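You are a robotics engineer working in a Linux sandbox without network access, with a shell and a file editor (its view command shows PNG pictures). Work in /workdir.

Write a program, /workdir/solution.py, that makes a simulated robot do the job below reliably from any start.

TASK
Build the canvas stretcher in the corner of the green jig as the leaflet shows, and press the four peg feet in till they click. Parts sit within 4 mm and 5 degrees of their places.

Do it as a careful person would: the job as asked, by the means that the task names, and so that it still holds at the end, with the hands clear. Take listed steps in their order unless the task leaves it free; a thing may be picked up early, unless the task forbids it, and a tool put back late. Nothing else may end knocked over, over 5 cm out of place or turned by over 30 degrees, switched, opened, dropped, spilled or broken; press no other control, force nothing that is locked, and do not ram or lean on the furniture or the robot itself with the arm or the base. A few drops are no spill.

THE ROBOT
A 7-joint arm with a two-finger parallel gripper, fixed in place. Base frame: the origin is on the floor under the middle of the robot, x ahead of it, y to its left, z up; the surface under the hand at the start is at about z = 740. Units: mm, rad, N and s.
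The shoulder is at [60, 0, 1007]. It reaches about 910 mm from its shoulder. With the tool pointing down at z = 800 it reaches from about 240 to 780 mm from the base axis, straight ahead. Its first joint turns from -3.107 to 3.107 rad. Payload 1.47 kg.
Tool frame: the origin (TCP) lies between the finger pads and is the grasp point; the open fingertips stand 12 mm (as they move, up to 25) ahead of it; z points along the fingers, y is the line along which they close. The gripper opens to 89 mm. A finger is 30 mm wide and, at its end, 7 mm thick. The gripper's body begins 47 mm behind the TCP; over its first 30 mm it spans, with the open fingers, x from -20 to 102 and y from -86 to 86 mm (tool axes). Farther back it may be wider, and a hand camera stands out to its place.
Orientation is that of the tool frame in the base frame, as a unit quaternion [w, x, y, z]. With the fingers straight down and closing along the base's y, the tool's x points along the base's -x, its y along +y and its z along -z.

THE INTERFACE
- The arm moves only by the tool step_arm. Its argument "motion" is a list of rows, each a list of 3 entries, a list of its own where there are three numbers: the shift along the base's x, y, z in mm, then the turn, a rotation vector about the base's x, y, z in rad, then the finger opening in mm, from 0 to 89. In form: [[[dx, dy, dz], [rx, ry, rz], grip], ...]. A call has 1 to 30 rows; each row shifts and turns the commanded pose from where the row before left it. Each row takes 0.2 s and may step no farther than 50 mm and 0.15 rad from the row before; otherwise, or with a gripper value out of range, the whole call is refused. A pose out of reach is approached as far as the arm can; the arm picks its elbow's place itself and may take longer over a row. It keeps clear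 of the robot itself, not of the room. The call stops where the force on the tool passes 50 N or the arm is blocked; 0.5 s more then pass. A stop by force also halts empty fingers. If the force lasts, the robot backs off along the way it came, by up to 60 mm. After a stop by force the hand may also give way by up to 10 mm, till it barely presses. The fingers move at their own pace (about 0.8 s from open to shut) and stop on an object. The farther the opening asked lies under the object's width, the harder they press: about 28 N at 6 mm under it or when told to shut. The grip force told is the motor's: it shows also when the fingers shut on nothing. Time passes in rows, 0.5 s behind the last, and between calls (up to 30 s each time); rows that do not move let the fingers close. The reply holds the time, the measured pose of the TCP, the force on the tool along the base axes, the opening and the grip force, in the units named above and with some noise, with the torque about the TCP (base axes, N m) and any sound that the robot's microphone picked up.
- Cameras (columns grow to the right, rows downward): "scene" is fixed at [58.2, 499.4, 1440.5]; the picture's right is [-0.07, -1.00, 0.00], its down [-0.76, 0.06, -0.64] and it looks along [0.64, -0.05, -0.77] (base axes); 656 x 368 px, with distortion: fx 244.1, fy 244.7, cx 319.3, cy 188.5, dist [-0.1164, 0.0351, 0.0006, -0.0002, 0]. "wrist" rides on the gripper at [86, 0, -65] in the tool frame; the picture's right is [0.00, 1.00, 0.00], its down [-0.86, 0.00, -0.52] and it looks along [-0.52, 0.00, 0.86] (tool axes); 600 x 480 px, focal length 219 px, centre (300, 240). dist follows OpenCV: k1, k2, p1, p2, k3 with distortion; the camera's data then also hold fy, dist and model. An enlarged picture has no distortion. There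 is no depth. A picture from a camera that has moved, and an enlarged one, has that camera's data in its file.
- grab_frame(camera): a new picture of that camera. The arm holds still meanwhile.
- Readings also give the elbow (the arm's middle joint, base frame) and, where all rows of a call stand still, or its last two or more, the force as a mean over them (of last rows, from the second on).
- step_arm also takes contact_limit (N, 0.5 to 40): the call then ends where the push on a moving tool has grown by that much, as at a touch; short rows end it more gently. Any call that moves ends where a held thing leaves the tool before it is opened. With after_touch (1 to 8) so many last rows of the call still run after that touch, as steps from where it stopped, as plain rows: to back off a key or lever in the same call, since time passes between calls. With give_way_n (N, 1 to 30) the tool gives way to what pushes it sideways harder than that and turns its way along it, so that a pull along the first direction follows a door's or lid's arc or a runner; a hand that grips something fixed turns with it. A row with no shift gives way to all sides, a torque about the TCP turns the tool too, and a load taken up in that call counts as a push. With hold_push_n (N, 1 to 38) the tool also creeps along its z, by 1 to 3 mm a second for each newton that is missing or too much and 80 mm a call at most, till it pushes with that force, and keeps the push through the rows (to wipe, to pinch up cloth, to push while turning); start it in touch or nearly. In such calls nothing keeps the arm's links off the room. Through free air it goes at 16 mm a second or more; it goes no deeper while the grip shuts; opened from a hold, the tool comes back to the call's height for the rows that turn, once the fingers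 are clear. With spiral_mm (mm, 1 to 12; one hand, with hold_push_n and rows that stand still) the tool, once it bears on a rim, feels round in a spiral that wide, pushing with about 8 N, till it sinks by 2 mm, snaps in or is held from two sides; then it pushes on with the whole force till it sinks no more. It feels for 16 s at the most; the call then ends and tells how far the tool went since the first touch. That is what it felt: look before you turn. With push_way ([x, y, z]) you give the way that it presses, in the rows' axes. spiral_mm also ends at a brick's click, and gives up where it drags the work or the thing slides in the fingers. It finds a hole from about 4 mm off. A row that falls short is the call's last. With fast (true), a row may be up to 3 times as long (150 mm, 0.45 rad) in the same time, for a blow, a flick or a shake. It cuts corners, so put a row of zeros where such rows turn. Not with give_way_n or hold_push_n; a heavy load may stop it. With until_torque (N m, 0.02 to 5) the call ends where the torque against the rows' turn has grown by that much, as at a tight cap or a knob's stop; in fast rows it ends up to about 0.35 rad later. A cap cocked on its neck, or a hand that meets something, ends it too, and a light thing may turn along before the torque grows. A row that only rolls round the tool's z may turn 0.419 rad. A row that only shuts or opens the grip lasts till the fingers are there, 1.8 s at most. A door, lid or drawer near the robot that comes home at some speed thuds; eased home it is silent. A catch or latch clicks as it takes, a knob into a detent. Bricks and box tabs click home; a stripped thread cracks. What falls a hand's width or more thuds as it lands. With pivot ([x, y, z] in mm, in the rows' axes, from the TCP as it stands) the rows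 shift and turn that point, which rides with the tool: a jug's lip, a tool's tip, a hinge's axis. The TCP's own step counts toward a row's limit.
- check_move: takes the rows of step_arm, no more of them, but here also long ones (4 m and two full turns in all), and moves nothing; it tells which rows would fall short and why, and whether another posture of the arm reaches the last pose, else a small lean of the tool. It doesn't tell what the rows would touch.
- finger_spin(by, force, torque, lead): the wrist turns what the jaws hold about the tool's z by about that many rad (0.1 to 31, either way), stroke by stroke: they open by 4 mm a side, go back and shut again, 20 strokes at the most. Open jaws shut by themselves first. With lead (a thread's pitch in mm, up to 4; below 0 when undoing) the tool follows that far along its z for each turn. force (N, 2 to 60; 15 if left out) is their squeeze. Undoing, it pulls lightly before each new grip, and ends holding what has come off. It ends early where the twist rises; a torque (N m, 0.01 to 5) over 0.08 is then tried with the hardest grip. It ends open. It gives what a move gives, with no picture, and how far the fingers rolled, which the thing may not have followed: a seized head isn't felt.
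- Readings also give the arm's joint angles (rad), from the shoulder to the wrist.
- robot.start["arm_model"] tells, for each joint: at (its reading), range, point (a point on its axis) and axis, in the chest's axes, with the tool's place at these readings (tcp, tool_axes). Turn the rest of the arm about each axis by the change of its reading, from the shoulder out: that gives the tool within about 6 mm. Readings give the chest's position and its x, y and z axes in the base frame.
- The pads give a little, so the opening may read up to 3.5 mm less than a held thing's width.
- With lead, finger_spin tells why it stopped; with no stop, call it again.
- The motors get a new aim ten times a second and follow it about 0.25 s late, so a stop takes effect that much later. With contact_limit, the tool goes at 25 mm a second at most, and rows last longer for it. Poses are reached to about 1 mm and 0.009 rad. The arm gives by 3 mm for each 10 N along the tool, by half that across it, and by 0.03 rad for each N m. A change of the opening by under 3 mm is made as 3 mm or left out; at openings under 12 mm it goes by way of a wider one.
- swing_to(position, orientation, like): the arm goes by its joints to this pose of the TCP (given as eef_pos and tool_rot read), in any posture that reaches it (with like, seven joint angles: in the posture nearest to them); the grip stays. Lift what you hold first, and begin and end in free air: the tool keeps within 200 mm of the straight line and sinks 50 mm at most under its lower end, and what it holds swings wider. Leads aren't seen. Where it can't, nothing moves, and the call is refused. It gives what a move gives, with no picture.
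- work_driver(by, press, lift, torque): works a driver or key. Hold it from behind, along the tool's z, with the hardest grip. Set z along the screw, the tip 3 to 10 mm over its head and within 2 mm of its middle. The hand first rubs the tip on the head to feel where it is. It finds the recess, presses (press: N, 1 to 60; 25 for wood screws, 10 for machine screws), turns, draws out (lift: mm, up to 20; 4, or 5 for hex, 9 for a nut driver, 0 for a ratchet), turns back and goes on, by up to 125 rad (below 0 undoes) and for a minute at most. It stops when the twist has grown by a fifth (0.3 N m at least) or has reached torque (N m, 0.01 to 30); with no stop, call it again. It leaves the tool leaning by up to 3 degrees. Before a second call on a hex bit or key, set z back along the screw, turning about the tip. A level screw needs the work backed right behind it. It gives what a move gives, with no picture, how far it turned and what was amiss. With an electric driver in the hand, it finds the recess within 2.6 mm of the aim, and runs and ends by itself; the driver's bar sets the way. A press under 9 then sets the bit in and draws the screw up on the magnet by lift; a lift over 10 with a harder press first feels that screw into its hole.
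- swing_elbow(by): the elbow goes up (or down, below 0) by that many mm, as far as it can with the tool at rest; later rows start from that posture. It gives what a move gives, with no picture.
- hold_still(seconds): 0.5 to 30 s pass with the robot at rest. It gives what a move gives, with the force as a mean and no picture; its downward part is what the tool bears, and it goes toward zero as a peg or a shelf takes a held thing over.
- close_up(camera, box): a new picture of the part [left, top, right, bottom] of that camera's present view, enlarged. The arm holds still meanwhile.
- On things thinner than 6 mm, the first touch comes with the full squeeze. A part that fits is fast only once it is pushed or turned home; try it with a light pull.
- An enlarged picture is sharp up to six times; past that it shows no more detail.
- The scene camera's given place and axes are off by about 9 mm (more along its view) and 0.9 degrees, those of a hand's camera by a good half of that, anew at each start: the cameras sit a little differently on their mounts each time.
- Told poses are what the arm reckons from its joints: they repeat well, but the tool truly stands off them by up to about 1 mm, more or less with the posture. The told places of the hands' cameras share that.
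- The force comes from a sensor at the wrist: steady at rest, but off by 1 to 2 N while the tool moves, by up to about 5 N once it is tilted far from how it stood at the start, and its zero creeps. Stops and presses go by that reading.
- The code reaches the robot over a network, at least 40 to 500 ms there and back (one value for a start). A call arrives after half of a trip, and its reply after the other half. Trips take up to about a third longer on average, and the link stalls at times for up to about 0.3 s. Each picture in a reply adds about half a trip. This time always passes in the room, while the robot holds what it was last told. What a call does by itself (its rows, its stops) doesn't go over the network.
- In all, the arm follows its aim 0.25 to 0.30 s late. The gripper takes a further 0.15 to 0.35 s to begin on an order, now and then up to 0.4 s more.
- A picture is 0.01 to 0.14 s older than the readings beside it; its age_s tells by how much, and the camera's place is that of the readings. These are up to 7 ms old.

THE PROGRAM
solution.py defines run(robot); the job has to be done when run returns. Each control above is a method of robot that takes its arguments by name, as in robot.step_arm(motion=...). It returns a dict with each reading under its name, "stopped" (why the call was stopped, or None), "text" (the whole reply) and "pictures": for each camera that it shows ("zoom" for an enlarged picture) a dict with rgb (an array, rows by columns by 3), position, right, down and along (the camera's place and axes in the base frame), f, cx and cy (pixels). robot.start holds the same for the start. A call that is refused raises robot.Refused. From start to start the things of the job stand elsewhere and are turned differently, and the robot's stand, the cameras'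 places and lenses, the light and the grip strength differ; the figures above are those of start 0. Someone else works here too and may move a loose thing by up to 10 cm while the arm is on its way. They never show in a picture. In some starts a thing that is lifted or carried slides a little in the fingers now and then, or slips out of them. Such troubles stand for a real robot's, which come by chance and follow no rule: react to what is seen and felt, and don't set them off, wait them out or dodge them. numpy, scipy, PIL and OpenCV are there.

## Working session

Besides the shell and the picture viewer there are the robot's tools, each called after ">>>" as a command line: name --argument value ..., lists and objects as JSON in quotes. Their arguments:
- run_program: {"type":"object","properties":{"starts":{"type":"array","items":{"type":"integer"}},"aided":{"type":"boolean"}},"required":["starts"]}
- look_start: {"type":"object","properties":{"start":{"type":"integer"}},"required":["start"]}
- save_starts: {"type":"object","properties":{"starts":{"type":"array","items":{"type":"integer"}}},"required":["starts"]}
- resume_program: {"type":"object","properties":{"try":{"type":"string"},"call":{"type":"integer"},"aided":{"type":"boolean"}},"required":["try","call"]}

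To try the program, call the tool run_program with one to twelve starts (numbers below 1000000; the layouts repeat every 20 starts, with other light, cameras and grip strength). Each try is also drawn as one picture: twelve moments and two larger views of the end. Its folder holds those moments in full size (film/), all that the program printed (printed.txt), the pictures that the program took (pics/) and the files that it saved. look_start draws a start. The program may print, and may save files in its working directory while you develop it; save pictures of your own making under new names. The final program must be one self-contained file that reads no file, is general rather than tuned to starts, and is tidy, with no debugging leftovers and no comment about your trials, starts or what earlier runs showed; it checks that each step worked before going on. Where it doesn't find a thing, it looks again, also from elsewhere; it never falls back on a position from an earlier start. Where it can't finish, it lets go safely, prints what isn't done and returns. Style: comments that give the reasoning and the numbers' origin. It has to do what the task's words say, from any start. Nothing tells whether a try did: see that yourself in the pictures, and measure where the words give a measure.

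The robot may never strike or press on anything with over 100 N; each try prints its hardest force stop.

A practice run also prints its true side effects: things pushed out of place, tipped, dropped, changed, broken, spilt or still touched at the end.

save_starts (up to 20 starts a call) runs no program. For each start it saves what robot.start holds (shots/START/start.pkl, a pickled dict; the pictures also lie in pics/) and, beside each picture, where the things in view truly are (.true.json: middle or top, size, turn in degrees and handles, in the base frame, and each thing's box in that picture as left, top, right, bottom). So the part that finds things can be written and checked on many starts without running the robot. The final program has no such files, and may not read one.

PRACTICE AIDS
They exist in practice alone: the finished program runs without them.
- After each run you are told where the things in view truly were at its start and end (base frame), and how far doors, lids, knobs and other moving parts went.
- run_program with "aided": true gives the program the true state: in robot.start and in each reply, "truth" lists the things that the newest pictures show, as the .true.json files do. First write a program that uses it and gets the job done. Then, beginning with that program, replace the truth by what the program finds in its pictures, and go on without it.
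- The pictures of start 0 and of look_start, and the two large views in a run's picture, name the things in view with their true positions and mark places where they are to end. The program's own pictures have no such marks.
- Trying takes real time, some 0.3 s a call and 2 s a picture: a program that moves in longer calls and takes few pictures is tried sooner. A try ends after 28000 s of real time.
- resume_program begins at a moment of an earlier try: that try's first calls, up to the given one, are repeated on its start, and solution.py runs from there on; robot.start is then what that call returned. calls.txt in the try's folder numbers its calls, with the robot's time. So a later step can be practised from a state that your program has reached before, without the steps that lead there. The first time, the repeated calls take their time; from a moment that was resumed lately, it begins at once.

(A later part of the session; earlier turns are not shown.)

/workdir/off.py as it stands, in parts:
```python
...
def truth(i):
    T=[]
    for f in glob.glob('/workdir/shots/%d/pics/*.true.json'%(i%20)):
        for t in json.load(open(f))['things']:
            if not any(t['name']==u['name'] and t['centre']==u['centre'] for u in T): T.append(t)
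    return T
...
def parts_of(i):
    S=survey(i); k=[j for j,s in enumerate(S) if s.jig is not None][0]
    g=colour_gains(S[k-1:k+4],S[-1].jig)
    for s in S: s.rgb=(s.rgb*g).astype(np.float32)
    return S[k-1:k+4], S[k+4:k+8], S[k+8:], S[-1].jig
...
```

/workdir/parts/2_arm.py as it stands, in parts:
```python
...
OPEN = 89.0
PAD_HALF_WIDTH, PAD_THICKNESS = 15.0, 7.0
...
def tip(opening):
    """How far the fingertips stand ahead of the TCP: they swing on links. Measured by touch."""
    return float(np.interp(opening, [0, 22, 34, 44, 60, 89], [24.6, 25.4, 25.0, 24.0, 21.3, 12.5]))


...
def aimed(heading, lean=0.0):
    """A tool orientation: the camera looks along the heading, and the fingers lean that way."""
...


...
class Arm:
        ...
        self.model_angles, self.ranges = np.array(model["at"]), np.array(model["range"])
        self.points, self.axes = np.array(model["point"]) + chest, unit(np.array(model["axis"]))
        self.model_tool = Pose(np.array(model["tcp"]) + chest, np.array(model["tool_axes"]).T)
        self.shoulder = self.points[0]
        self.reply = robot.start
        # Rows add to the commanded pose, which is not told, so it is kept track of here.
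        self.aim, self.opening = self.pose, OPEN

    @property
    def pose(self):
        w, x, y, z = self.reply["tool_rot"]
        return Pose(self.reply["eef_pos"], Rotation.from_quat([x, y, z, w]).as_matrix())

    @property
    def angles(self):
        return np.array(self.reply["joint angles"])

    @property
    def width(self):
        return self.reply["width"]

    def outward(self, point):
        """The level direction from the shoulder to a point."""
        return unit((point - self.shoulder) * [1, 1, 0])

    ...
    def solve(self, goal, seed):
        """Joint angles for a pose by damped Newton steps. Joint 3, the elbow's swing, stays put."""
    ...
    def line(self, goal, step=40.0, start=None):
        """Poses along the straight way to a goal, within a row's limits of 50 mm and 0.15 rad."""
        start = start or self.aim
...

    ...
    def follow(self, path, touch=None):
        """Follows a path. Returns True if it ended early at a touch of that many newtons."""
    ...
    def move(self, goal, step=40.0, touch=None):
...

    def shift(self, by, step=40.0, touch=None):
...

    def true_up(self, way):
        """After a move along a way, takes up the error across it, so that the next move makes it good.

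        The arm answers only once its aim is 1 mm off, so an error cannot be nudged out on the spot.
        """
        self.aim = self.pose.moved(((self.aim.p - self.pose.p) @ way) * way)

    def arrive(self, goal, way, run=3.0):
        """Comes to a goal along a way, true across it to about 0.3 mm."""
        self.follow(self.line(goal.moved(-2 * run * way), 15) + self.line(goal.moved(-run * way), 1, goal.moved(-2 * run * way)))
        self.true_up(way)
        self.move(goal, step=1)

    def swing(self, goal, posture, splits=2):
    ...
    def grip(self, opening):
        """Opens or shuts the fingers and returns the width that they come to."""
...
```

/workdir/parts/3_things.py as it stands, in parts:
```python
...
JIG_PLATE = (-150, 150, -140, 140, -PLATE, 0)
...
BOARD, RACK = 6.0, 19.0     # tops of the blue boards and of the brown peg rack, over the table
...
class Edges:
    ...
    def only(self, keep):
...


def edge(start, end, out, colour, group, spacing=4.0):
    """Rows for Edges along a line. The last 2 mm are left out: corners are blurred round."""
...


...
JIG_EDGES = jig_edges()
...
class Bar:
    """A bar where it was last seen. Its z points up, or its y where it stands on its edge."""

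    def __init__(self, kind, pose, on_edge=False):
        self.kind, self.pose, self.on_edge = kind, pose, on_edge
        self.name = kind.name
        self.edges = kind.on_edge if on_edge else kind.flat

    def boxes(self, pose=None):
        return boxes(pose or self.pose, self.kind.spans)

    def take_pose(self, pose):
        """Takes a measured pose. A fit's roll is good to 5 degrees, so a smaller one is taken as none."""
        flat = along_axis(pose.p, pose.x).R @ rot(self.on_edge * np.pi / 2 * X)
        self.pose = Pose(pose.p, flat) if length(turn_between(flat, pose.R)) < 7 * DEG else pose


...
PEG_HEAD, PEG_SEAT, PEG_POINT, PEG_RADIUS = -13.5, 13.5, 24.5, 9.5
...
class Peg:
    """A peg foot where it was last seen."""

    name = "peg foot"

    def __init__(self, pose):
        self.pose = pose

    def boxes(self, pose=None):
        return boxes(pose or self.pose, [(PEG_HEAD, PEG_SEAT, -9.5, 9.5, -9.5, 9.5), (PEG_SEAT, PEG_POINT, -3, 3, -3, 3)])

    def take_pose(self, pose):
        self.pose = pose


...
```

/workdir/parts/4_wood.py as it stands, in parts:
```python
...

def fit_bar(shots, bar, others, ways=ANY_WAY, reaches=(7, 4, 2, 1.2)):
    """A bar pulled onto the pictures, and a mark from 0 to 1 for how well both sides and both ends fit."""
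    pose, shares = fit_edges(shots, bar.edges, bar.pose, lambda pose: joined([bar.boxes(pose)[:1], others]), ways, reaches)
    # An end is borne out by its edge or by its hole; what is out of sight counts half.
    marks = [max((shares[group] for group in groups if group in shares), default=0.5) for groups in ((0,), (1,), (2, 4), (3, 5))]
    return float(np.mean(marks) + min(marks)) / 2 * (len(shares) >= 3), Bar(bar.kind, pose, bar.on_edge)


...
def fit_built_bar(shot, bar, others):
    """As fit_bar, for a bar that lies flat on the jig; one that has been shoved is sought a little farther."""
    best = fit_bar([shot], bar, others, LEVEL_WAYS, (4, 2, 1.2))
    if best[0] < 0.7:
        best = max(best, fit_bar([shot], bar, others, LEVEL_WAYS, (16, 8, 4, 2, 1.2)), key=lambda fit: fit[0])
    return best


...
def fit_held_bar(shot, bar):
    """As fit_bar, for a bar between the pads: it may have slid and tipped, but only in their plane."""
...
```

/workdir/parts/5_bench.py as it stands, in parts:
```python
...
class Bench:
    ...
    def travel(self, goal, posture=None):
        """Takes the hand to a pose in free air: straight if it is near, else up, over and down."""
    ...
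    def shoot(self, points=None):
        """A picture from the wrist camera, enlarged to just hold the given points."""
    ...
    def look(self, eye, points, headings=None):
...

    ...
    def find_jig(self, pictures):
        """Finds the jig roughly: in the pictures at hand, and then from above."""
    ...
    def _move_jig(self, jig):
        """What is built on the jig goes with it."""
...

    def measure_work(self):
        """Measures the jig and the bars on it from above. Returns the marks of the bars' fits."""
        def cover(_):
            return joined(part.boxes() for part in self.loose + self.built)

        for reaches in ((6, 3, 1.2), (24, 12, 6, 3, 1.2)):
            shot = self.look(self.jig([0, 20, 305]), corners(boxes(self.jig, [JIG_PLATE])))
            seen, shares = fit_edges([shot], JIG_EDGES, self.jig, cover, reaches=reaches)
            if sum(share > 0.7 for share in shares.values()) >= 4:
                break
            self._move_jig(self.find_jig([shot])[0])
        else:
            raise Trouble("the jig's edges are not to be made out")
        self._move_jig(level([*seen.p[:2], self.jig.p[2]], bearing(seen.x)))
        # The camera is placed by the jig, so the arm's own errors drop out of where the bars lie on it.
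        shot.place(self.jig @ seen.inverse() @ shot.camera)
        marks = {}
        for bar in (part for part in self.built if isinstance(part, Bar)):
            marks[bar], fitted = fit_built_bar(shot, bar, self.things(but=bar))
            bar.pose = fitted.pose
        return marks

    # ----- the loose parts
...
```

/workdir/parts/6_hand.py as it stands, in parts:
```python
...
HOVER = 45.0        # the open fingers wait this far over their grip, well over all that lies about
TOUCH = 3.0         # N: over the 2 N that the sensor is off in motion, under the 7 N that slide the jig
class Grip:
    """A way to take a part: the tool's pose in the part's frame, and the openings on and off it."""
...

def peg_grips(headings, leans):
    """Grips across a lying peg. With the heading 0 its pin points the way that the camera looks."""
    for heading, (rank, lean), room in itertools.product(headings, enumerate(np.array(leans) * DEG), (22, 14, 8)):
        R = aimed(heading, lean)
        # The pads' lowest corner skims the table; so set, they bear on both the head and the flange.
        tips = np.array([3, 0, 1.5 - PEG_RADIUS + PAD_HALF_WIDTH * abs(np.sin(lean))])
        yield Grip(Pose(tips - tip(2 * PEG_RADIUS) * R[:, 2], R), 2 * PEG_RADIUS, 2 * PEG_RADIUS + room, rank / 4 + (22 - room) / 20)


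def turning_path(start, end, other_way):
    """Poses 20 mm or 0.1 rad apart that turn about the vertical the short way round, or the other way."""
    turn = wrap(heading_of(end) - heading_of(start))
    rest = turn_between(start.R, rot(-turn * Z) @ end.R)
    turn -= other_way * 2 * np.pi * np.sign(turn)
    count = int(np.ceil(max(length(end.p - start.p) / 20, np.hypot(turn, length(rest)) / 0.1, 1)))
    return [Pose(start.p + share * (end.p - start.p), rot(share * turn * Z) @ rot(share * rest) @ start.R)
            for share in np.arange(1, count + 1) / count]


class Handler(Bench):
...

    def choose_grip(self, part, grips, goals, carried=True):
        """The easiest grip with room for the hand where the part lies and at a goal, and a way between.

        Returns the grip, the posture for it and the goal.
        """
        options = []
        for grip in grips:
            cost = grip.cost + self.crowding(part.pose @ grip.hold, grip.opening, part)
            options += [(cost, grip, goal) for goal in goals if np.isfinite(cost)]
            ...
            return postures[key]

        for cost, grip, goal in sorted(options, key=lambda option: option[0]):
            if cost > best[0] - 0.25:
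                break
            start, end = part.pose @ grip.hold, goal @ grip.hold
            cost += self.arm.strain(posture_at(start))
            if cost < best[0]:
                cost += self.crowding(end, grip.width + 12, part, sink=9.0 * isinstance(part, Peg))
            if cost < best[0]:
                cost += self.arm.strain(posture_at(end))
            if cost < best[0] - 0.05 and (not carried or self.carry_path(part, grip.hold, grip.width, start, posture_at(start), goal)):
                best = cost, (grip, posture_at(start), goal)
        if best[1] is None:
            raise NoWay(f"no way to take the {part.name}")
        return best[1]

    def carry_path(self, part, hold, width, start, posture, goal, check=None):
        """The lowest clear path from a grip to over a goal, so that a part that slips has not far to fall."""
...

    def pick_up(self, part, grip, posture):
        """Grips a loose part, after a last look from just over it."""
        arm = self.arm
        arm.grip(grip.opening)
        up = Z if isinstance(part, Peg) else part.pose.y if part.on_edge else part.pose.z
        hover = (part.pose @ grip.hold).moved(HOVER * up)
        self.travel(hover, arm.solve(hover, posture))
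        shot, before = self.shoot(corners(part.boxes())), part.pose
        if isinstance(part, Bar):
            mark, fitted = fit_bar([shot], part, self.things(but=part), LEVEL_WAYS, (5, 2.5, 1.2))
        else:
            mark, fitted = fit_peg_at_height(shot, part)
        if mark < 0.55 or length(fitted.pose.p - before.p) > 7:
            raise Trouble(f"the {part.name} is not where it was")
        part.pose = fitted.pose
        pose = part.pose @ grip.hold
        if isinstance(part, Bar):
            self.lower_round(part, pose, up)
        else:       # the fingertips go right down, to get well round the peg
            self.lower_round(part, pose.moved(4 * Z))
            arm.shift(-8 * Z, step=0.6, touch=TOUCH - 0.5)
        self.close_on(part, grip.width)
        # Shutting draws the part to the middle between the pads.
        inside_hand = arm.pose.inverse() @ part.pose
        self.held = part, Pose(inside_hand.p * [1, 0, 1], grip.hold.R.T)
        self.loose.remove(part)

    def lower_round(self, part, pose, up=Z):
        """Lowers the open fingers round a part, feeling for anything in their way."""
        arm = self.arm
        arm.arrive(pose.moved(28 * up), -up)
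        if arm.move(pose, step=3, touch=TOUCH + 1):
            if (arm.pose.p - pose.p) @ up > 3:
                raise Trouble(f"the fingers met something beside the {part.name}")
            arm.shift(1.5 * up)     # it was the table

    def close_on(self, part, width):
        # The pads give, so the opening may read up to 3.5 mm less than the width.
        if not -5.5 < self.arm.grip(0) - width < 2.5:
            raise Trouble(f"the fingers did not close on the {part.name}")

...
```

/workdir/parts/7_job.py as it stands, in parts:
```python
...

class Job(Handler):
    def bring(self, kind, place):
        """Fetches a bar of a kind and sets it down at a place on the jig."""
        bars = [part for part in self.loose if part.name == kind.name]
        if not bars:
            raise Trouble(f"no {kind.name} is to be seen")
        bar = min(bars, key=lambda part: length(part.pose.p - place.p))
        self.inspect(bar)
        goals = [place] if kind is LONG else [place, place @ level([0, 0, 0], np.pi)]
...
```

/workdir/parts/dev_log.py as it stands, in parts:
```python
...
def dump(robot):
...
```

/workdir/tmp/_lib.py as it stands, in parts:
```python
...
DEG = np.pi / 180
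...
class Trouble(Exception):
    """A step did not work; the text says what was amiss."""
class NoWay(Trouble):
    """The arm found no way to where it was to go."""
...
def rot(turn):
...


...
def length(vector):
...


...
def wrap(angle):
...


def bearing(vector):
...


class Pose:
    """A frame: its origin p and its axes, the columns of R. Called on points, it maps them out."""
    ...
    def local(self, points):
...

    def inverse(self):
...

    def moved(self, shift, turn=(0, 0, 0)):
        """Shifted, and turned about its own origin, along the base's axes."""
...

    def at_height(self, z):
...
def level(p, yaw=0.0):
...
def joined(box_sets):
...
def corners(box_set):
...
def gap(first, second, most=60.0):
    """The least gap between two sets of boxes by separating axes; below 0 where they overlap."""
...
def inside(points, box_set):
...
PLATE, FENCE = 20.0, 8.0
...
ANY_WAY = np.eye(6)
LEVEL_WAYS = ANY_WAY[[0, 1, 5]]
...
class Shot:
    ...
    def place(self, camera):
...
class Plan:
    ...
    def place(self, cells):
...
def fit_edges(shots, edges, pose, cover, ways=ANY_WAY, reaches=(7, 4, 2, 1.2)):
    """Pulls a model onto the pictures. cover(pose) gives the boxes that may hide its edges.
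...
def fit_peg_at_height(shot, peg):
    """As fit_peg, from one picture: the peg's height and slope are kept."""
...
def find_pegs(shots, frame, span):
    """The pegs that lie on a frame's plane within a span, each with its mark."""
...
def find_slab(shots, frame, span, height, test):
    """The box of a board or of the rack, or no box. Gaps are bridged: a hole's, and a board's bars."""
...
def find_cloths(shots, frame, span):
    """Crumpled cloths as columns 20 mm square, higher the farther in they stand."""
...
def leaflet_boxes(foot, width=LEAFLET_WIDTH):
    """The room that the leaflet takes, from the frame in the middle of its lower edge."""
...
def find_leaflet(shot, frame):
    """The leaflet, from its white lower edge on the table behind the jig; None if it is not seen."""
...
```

View /workdir/tmp/a.png

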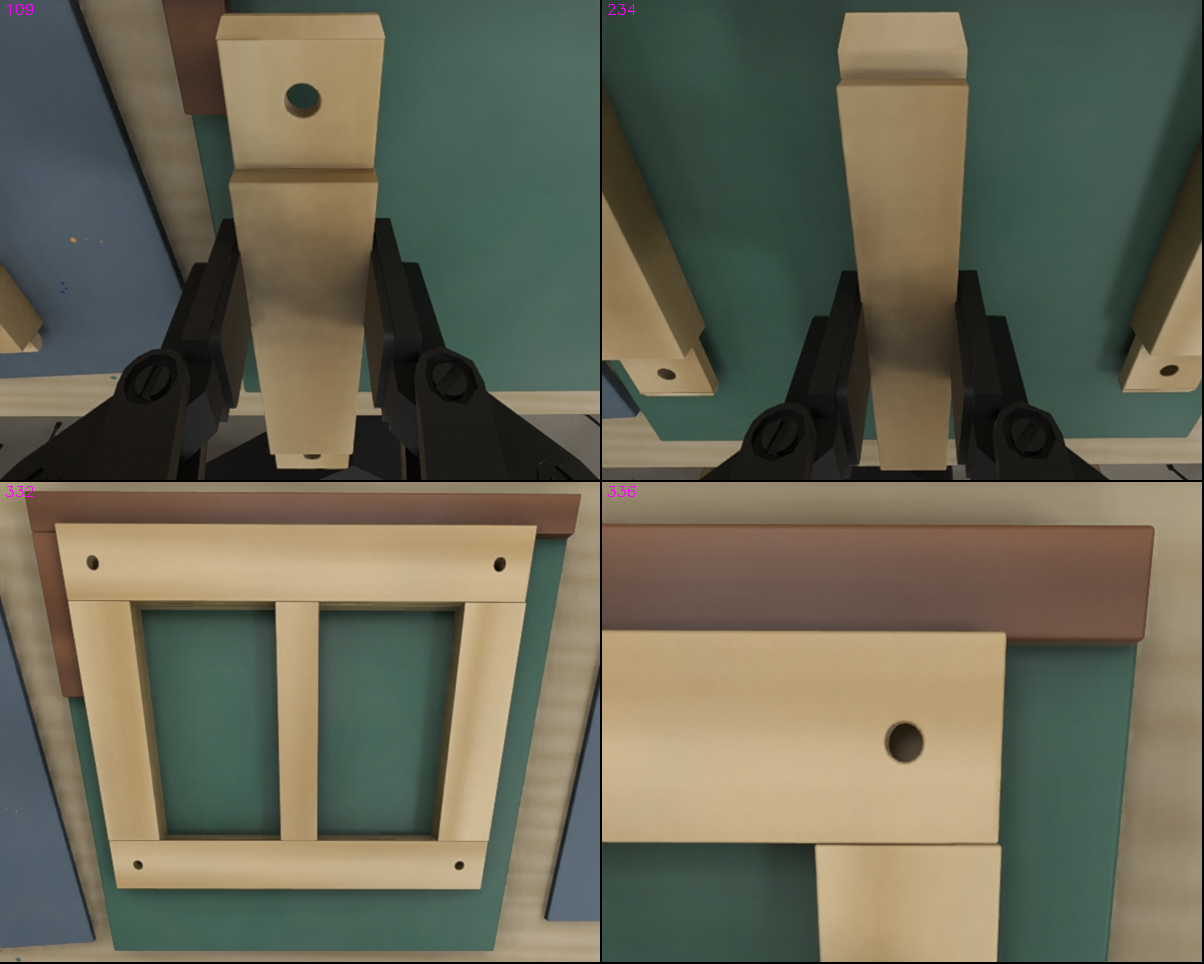

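```bash
cd /workdir && cp -r parts tmp/parts_ctx3 && python3 - <<'EOF'
import re
def sub(path, old, new):
    s=open(path).read(); assert s.count(old)==1, (path, old, s.count(old)); open(path,'w').write(s.replace(old,new))

# ---- arm
sub('parts/2_arm.py','''    def outward(self, point):''','''    @property
    def force(self):
        return np.array(self.reply["wrist_force"])

    def outward(self, point):''')
sub('parts/2_arm.py','''    def true_up(self, way):
        """After a move along a way, takes up the error across it, so that the next move makes it good.

        The arm answers only once its aim is 1 mm off, so an error cannot be nudged out on the spot.
        """
        self.aim = self.pose.moved(((self.aim.p - self.pose.p) @ way) * way)

    def arrive(self, goal, way, run=3.0):
        """Comes to a goal along a way, true across it to about 0.3 mm."""
        self.follow(self.line(goal.moved(-2 * run * way), 15) + self.line(goal.moved(-run * way), 1, goal.moved(-2 * run * way)))
        self.true_up(way)
        self.move(goal, step=1)
''','''    def true_up(self, *ways):
        """Takes up the tool's error, except along these ways, so that the next move makes it good.

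        The arm answers only once its aim is 1 mm off, so an error cannot be nudged out on the spot.
        """
        self.aim = self.pose.moved(sum(((self.aim.p - self.pose.p) @ way) * way for way in ways))

    def arrive(self, goal, way, run=3.0):
        """Comes to a goal along a way, true across it to about 0.3 mm."""
        far, near = goal.moved(-2 * run * way), goal.moved(-run * way)
        self.follow(self.line(far, 15) + self.line(near, 1, far))
        self.true_up(way)
        self.move(goal, step=1)
''')

# ---- things
sub('parts/3_things.py','''    """A bar where it was last seen. Its z points up, or its y where it stands on its edge."""

    def __init__(self, kind, pose, on_edge=False):
        self.kind, self.pose, self.on_edge = kind, pose, on_edge
        self.name = kind.name
        self.edges = kind.on_edge if on_edge else kind.flat
''','''    """A bar where it was last seen. Its z points up, or its y where it stands on its edge."""

    def __init__(self, kind, pose, on_edge=False):
        self.kind, self.pose, self.on_edge = kind, pose, on_edge
        self.name = kind.name
        self.edges = kind.on_edge if on_edge else kind.flat

    @property
    def up(self):
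        return self.pose.y if self.on_edge else self.pose.z
''')
sub('parts/3_things.py','''    name = "peg foot"

    def __init__(self, pose):
        self.pose = pose
''','''    name, up = "peg foot", Z

    def __init__(self, pose):
        self.pose = pose

    @property
    def on_head(self):
        return self.pose.x[2] > 0.8
''')

# ---- wood
sub('parts/4_wood.py','''def fit_bar(shots, bar, others, ways=ANY_WAY, reaches=(7, 4, 2, 1.2)):
    """A bar pulled onto the pictures, and a mark from 0 to 1 for how well both sides and both ends fit."""
    pose, shares = fit_edges(shots, bar.edges, bar.pose, lambda pose: joined([bar.boxes(pose)[:1], others]), ways, reaches)
    # An end is borne out by its edge or by its hole; what is out of sight counts half.
    marks = [max((shares[group] for group in groups if group in shares), default=0.5) for groups in ((0,), (1,), (2, 4), (3, 5))]
    return float(np.mean(marks) + min(marks)) / 2 * (len(shares) >= 3), Bar(bar.kind, pose, bar.on_edge)
''','''def fit_bar(shots, bar, others, ways=ANY_WAY, reaches=(7, 4, 2, 1.2), jointed=False):
    """A bar pulled onto the pictures, and a mark from 0 to 1 for how well both sides and both ends fit."""
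    # Where another bar lies flush against this one, there is no edge to be seen.
    edges = bar.edges.only(~inside(bar.pose(bar.edges.points + 2 * bar.edges.out) - 2 * bar.up, others))
    pose, shares = fit_edges(shots, edges, bar.pose, lambda pose: joined([bar.boxes(pose)[:1], others]), ways, reaches)
    # An end is borne out by its edge or by its hole. What is out of sight counts half, unless it is in a joint.
    marks = [shares.get(side, 0.5) for side in (0, 1)]
    marks += [max((shares[group] for group in end if group in shares), default=1.0 if jointed else 0.5) for end in ((2, 4), (3, 5))]
    return float(np.mean(marks) + min(marks)) / 2 * (len(shares) >= 3 - jointed), Bar(bar.kind, pose, bar.on_edge)
''')
sub('parts/4_wood.py','''    best = fit_bar([shot], bar, others, LEVEL_WAYS, (4, 2, 1.2))
    if best[0] < 0.7:
        best = max(best, fit_bar([shot], bar, others, LEVEL_WAYS, (16, 8, 4, 2, 1.2)), key=lambda fit: fit[0])
    return best
''','''    best = fit_bar([shot], bar, others, LEVEL_WAYS, (4, 2, 1.2), jointed=True)
    for reach in (8, 16, 28):
        if best[0] < 0.8:
            wider = fit_bar([shot], bar, others, LEVEL_WAYS, (reach, reach / 2, 4, 2, 1.2), jointed=True)
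            best = wider if wider[0] > best[0] + 0.1 else best
    return best
''')

# ---- bench
sub('parts/5_bench.py','''        """Measures the jig and the bars on it from above. Returns the marks of the bars' fits."""
        def cover(_):
            return joined(part.boxes() for part in self.loose + self.built)

        for reaches in ((6, 3, 1.2), (24, 12, 6, 3, 1.2)):
            shot = self.look(self.jig([0, 20, 305]), corners(boxes(self.jig, [JIG_PLATE])))
            seen, shares = fit_edges([shot], JIG_EDGES, self.jig, cover, reaches=reaches)
            if sum(share > 0.7 for share in shares.values()) >= 4:
                break
            self._move_jig(self.find_jig([shot])[0])
        else:
            raise Trouble("the jig's edges are not to be made out")
        self._move_jig(level([*seen.p[:2], self.jig.p[2]], bearing(seen.x)))
        # The camera is placed by the jig, so the arm's own errors drop out of where the bars lie on it.
        shot.place(self.jig @ seen.inverse() @ shot.camera)
        marks = {}
        for bar in (part for part in self.built if isinstance(part, Bar)):
            marks[bar], fitted = fit_built_bar(shot, bar, self.things(but=bar))
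            bar.pose = fitted.pose
        return marks
''','''        """Measures the jig and the bars on it from above. Returns the bars that are not to be seen there."""
        lost = [part for part in self.built if isinstance(part, Bar)]
        for eye in ((0, 20, 305), (40, -40, 290)):
            shot = self._look_at_jig(self.jig(eye))
            for bar in list(lost):
                mark, fitted = fit_built_bar(shot, bar, self.things(but=bar))
                if mark > 0.65:
                    bar.pose = fitted.pose
                    lost.remove(bar)
            if not lost:
                break
        return lost

    def _look_at_jig(self, eye):
        """Measures the jig, and returns the picture with its camera placed by the jig.

        So the arm's own errors drop out of where the bars lie on it.
        """
        cover = joined(part.boxes() for part in self.loose + self.built)
        for attempt in range(2):
            shot = self.look(eye, corners(boxes(self.jig, [JIG_PLATE])))
            for reaches in ((6, 3, 1.2), (24, 12, 6, 3, 1.2)):
                seen, shares = fit_edges([shot], JIG_EDGES, self.jig, lambda _: cover, reaches=reaches)
                if sum(share > 0.7 for share in shares.values()) >= 4 and abs(seen.p[2] - self.jig.p[2]) < 5:
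                    self._move_jig(level([*seen.p[:2], self.jig.p[2]], bearing(seen.x)))
                    shot.place(self.jig @ seen.inverse() @ shot.camera)
                    return shot
            if not attempt:
                self._move_jig(self.find_jig([shot])[0])
        raise Trouble("the jig's edges are not to be made out")
''')

# ---- hand
sub('parts/6_hand.py',open('parts/6_hand.py').read().split('def peg_grips')[1].split('def turning_path')[0].join(['def peg_grips','']),'''def peg_grip(heading, lean, middle, width, room, cost):
    """A grip on a lying peg. The pads' lowest corner skims what it lies on, or is raised by the middle's z."""
    R = aimed(heading * DEG, lean * DEG)
    tips = np.add(middle, (1.5 - PEG_RADIUS + PAD_HALF_WIDTH * abs(np.sin(lean * DEG))) * Z)
    return Grip(Pose(tips - tip(width) * R[:, 2], R), width, width + room, cost + (22 - room) / 20)


def planting_grips():
    """Grips across a lying peg that leave its pin free, and the camera on top once the pin points down.

    The fingers lean so that the hand then clears the frame; the pads bear on both head and flange.
    """
    return [peg_grip(0, lean, (3, 0, 0), 2 * PEG_RADIUS, room, rank / 4)
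            for (rank, lean), room in itertools.product(enumerate((22, 26, 18, 31)), (22, 14, 8))]


def shifting_grips(peg):
    """Any grips that get a peg out of an awkward place: across it, or end to end if it lies against something."""
    if peg.on_head:
        return [Grip(Pose([tip(2 * PEG_RADIUS) - 4, 0, 0], rot(angle * DEG * X) @ rot(-np.pi / 2 * Y)), 2 * PEG_RADIUS, 40, 0)
                for angle in range(0, 360, 45)]
    grips, middle = [], (PEG_HEAD + PEG_POINT) / 2
    for lean, raised, room in itertools.product((0, 15, -15, 30, -30, -45), (0, BOARD - 0.5), (22, 14, 8)):
        cost = abs(lean) / 30 + raised / 4
        grips += [peg_grip(heading, lean, (2, 0, raised), 2 * PEG_RADIUS, room, cost) for heading in (0, 180)]
        grips += [peg_grip(heading, lean, (middle, aside, raised), PEG_POINT - PEG_HEAD, room, cost + 0.8 + abs(aside) / 15)
                  for heading, aside in itertools.product((90, -90), (0, 9, -9)) if abs(lean) < 20]
    return grips


''')
sub('parts/6_hand.py','''    def choose_grip(self, part, grips, goals, carried=True):''','''    def choose_grip(self, part, grips, goals, carried=True, sink=0.0):''')
sub('parts/6_hand.py','''part, sink=9.0 * isinstance(part, Peg))''','''part, sink)''')
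s=open('parts/6_hand.py').read()
a=s.index('    def pick_up'); 
s=s[:a]+'''    def pick_up(self, part, grip, posture):
        """Grips a loose part, after a last look from just over it."""
        arm = self.arm
        arm.grip(grip.opening)
        hover = (part.pose @ grip.hold).moved(HOVER * part.up)
        self.travel(hover, arm.solve(hover, posture))
        shot, before = self.shoot(corners(part.boxes())), part.pose
        if isinstance(part, Bar):
            mark, fitted = fit_bar([shot], part, self.things(but=part), LEVEL_WAYS, (5, 2.5, 1.2))
        else:
            mark, fitted = fit_peg_at_height(shot, part)
        if mark < 0.55 or length(fitted.pose.p - before.p) > 7:
            raise Trouble(f"the {part.name} is not where it was")
        part.pose = before.moved(fitted.pose.p - before.p) if stands(part) else fitted.pose
        pose = part.pose @ grip.hold
        if isinstance(part, Bar) or stands(part):
            self.lower_round(part, pose)
        else:       # the fingertips go right down to get well round the peg, but they reach out as they shut
            self.lower_round(part, pose.moved(4 * Z))
            reach = tip(grip.width) - tip(grip.opening)
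            if arm.shift(-(7 + reach) * Z, step=0.6, touch=TOUCH - 0.5) and reach > 1.5:
                arm.shift(reach * Z)
        self.close_on(part, grip.width)
        # Shutting draws the part to the middle between the pads.
        seen, planned = (arm.pose.inverse() @ part.pose).p, grip.hold.inverse()
        self.held = part, Pose([seen[0], planned.p[1], seen[2]], planned.R)
        self.loose.remove(part)

    def lower_round(self, part, pose):
        """Lowers the open fingers round a part, feeling for anything in their way."""
        arm = self.arm
        arm.arrive(pose.moved(28 * part.up), -part.up)
        if arm.move(pose, step=3, touch=TOUCH + 1):
            if (arm.pose.p - pose.p) @ part.up > 3:
                raise Trouble(f"the fingers met something beside the {part.name}")
            arm.shift(1.5 * part.up)     # it was the table

    def close_on(self, part, width):
        # The pads give, so the opening may read up to 3.5 mm less than the width.
        if not -5.5 < self.arm.grip(0) - width < 2.5:
            self.arm.grip(min(max(width, self.arm.width) + 10, OPEN))
            raise Trouble(f"the fingers did not close on the {part.name}")

    def carry(self, goal):
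        """Carries the held part to over a goal."""
        arm, (part, inside_hand) = self.arm, self.held
        width = arm.width
        path = self.carry_path(part, inside_hand.inverse(), width, arm.aim, arm.angles, goal, arm.can_follow)
        if path is None:
            raise NoWay(f"no way to carry the {part.name}")
        arm.follow(path)
        if arm.width < width - 6:
            raise Trouble(f"the {part.name} has slipped out")

    def measure_held_bar(self):
        """Sees how the held bar lies in the fingers now: it may have slid."""
        bar = self.held[0]
        bar.pose = self.arm.pose @ self.held[1]
        mark, fitted = fit_held_bar(self.shoot(corners(bar.boxes())), bar)
        if mark > 0.65:
            self.held = bar, self.arm.pose.inverse() @ fitted.pose

    def set_down(self, goal):
        """Lowers the held part on to what is under a goal, by feel, and lets go of it."""
        arm, (part, inside_hand) = self.arm, self.held
        pose = goal @ inside_hand.inverse()
        arm.move(pose.at_height(max(arm.aim.p[2], pose.p[2] + 8)), step=15)
        if not arm.move(pose.moved(4 * Z), step=4, touch=TOUCH + 1):
            arm.shift(-10 * Z, step=0.8, touch=TOUCH)
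        if arm.pose.p[2] - pose.p[2] > 8:
            arm.shift(15 * Z)
            raise Trouble(f"something is in the {part.name}'s way")
        self.let_go()

    def let_go(self):
        """Opens the fingers by 7 mm a side and lifts them clear."""
        arm, (part, inside_hand) = self.arm, self.held
        part.pose, self.held = arm.pose @ inside_hand, None
        self.loose.append(part)
        arm.grip(min(arm.width + 14, OPEN))
        if abs(arm.pose.y[2]) > 0.4:    # the part leans on the lower pad, which would stand it up again
            arm.shift(-22 * arm.pose.z, step=2)
        arm.shift(HOVER * Z, step=15)

    def lay_bys(self, part, on_jig):
        """Places with room for a part on the boards, and perhaps on the jig: the roomy and near ones.

        A part that stands is tilted there beyond its balance (28 degrees for a bar), to sink on to its side.
        """
        if not stands(part):
            tilts = [np.eye(3)]
        elif isinstance(part, Bar):
            tilts = [rot(angle * DEG * X) for angle in (48, 132)]
        else:
            tilts = [rot(-35 * DEG * Y)]
        rests = [Pose(-corners(part.boxes(Pose([0, 0, 0], R)))[:, 2].min() * Z, R) for R in tilts]
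        things, options = joined([self.things(but=part), self.cloths]), []
        for slab in joined([self.boards] + [boxes(self.jig, [JIG_PLATE])] * on_jig):
            top = Pose(slab[0] + slab[4, 2] * Z, slab[1:4].T)
            for x, y, quarter, rest in itertools.product(range(-120, 121, 15), range(-120, 121, 15), range(4), rests):
                pose = top @ level([x, y, 0], quarter * np.pi / 2) @ rest
                margin = (slab[4] - np.abs(top.local(corners(part.boxes(pose)))))[:, :2].min()
                # A peg may roll, so it is kept farther from the slab's edge than a bar.
                room = min(margin + (25 if isinstance(part, Bar) else -20), gap(part.boxes(pose), things, 28) if margin > -20 else 0)
                if room > 9:
                    options.append((length(pose.p - part.pose.p) / 40 - room, pose))
        places = []
        for _, pose in sorted(options, key=lambda option: option[0]):
            if all(length(pose.p - other.p) > 50 or length(pose.R - other.R) > 0.1 for other in places):
                places.append(pose)
        return places[:24]


def stands(part):
    return part.on_edge if isinstance(part, Bar) else part.on_head
'''
open('parts/6_hand.py','w').write(s)
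EOF
cat > tmp/mkbench.py <<'EOF'
from off import *
import time
out={}
for i in range(20):
    C,S,L,jig=parts_of(i); table=jig.at_height(jig.p[2]-20)
    views={1:S[:2],-1:S[2:]}
    beside = {1: (155, 660, -270, 280), -1: (-660, -155, -270, 280)}
    d=dict(jig=(jig.p,jig.R),
      boards=joined(find_slab(views[s], table, span, BOARD, is_blue) for s, span in beside.items()),
      rack=joined(find_slab(views[s], table, span, RACK, is_brown) for s, span in beside.items()),
      cloths=joined(find_cloths(views[s], table, span) for s, span in beside.items()),
      leaflet=find_leaflet(L[0],table))
    pegs=[p for m,p in find_pegs(views[1],table.moved(3*Z),(60,660,-280,280))+find_pegs(views[-1],table.moved(3*Z),(-660,-60,-280,280)) if m>0.55]
    d['pegs']=[(p.pose.p,p.pose.R) for p in pegs]
    d['bars']=[(t['name'],t['centre'],t['yaw'],t['tilt']) for t in truth(i) if t['name'] in ('long bar','short bar','cross brace')]
    print(i,len(pegs),len(d['bars']),len(d['boards']),len(d['rack']),d['leaflet'] is not None,[jig.local(p.pose.p).round().astype(int).tolist() for p in pegs], round(length(jig.p[:2]-[60,0])), round(wrap(bearing(jig.y)-bearing(jig.p-[60,0,0]))/DEG))
    out[i]=d
pickle.dump(out,open('tmp/benches.pkl','wb'))
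EOF
sed -i 's/^class Job(Handler):/class Job(Handler):/' parts/7_job.py; time ./py tmp/mkbench.py
```

```text
0 4 5 2 1 True [[340, 163, -10], [379, -44, -4], [261, 159, -11], [366, -163, -12]] 512 0
1 4 5 2 1 True [[334, 125, -8], [235, -125, -8], [401, 169, -11], [433, -115, -11]] 524 -11
2 4 5 2 1 True [[391, -28, -6], [410, 23, -9], [351, 169, -10], [300, -147, -8]] 515 -6
3 4 5 2 1 True [[425, -82, -9], [217, -148, -9], [433, 72, -9], [417, 119, -9]] 485 -18
4 4 5 2 1 True [[266, -164, -7], [418, -103, -8], [397, 16, -8], [319, 2, 0]] 460 0
5 4 5 2 1 True [[271, -55, -2], [364, 139, -10], [251, 149, -10], [409, -60, -9]] 395 6
6 4 5 2 1 True [[431, -44, -11], [390, 45, -8], [388, -144, -12], [326, 163, -10]] 513 0
7 4 5 2 1 True [[230, -123, -7], [305, 167, -10], [424, -31, -11], [354, -145, -11]] 405 13
8 5 5 2 1 True [[397, 161, -12], [388, -11, -7], [322, -172, -12], [310, 173, -12], [583, 113, -40]] 512 0Traceback (most recent call last):
  File "/workdir/tmp/mkbench.py", line 12, in <module>
    leaflet=find_leaflet(L[0],table))
                         ~^^^
IndexError: list index out of range

real	0m19.535s
user	0m19.313s
sys	0m0.372s
```

```bash
cd /workdir && python3 - <<'EOF'
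s=open('tmp/mkbench.py').read()
s=s.replace("leaflet=find_leaflet(L[0],table))","leaflet=find_leaflet(L[0],table) if L else None)\n    if d['leaflet'] is None: d['leaflet']=leaflet_boxes(jig @ Pose([0, JIG_PLATE[3] + 10, -PLATE]), 700); print('default leaflet')")
s=s.replace("if m>0.55]","if m>0.55 and p.pose.p[2]>table.p[2]+2]").replace("len(d['boards']),len(d['rack']),d['leaflet'] is not None,","len(d['boards']),len(d['rack']),")
open('tmp/mkbench.py','w').write(s)
EOF
./py tmp/mkbench.py | tail -13
```

```text
default leaflet
9 4 5 2 1 [[421, -2, -10], [369, 160, -12], [264, -143, -10], [297, 159, -11]] 344 -2
10 4 5 2 1 [[389, 68, -7], [434, -7, -10], [319, -160, -10], [352, 153, -9]] 563 0
default leaflet
11 4 5 2 1 [[376, 127, -7], [318, -162, -9], [323, 30, -3], [229, -146, -9]] 345 -2
12 4 5 2 1 [[390, 72, -8], [375, 166, -10], [306, -141, -9], [422, -14, -11]] 462 0
13 4 5 2 1 [[423, 140, -6], [424, -19, -10], [329, -142, -9], [337, 168, -9]] 514 -6
14 4 5 2 1 [[385, -150, -11], [418, 144, -8], [320, -157, -11], [295, 167, -10]] 398 6
15 4 5 2 1 [[305, -170, -10], [391, 49, -6], [313, 168, -10], [393, -153, -9]] 564 -5
16 4 5 2 1 [[388, 103, -8], [364, -135, -10], [426, -74, -11], [306, 146, -11]] 473 -13
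17 4 5 2 1 [[430, -115, -9], [305, 157, -7], [390, 9, -6], [309, -151, -9]] 399 -9
18 4 5 2 1 [[269, 164, -10], [432, -48, -10], [294, -144, -10], [408, 19, -10]] 516 -6
19 4 5 2 1 [[333, 53, -2], [313, -159, -12], [431, -162, -13], [294, 164, -11]] 397 5
```

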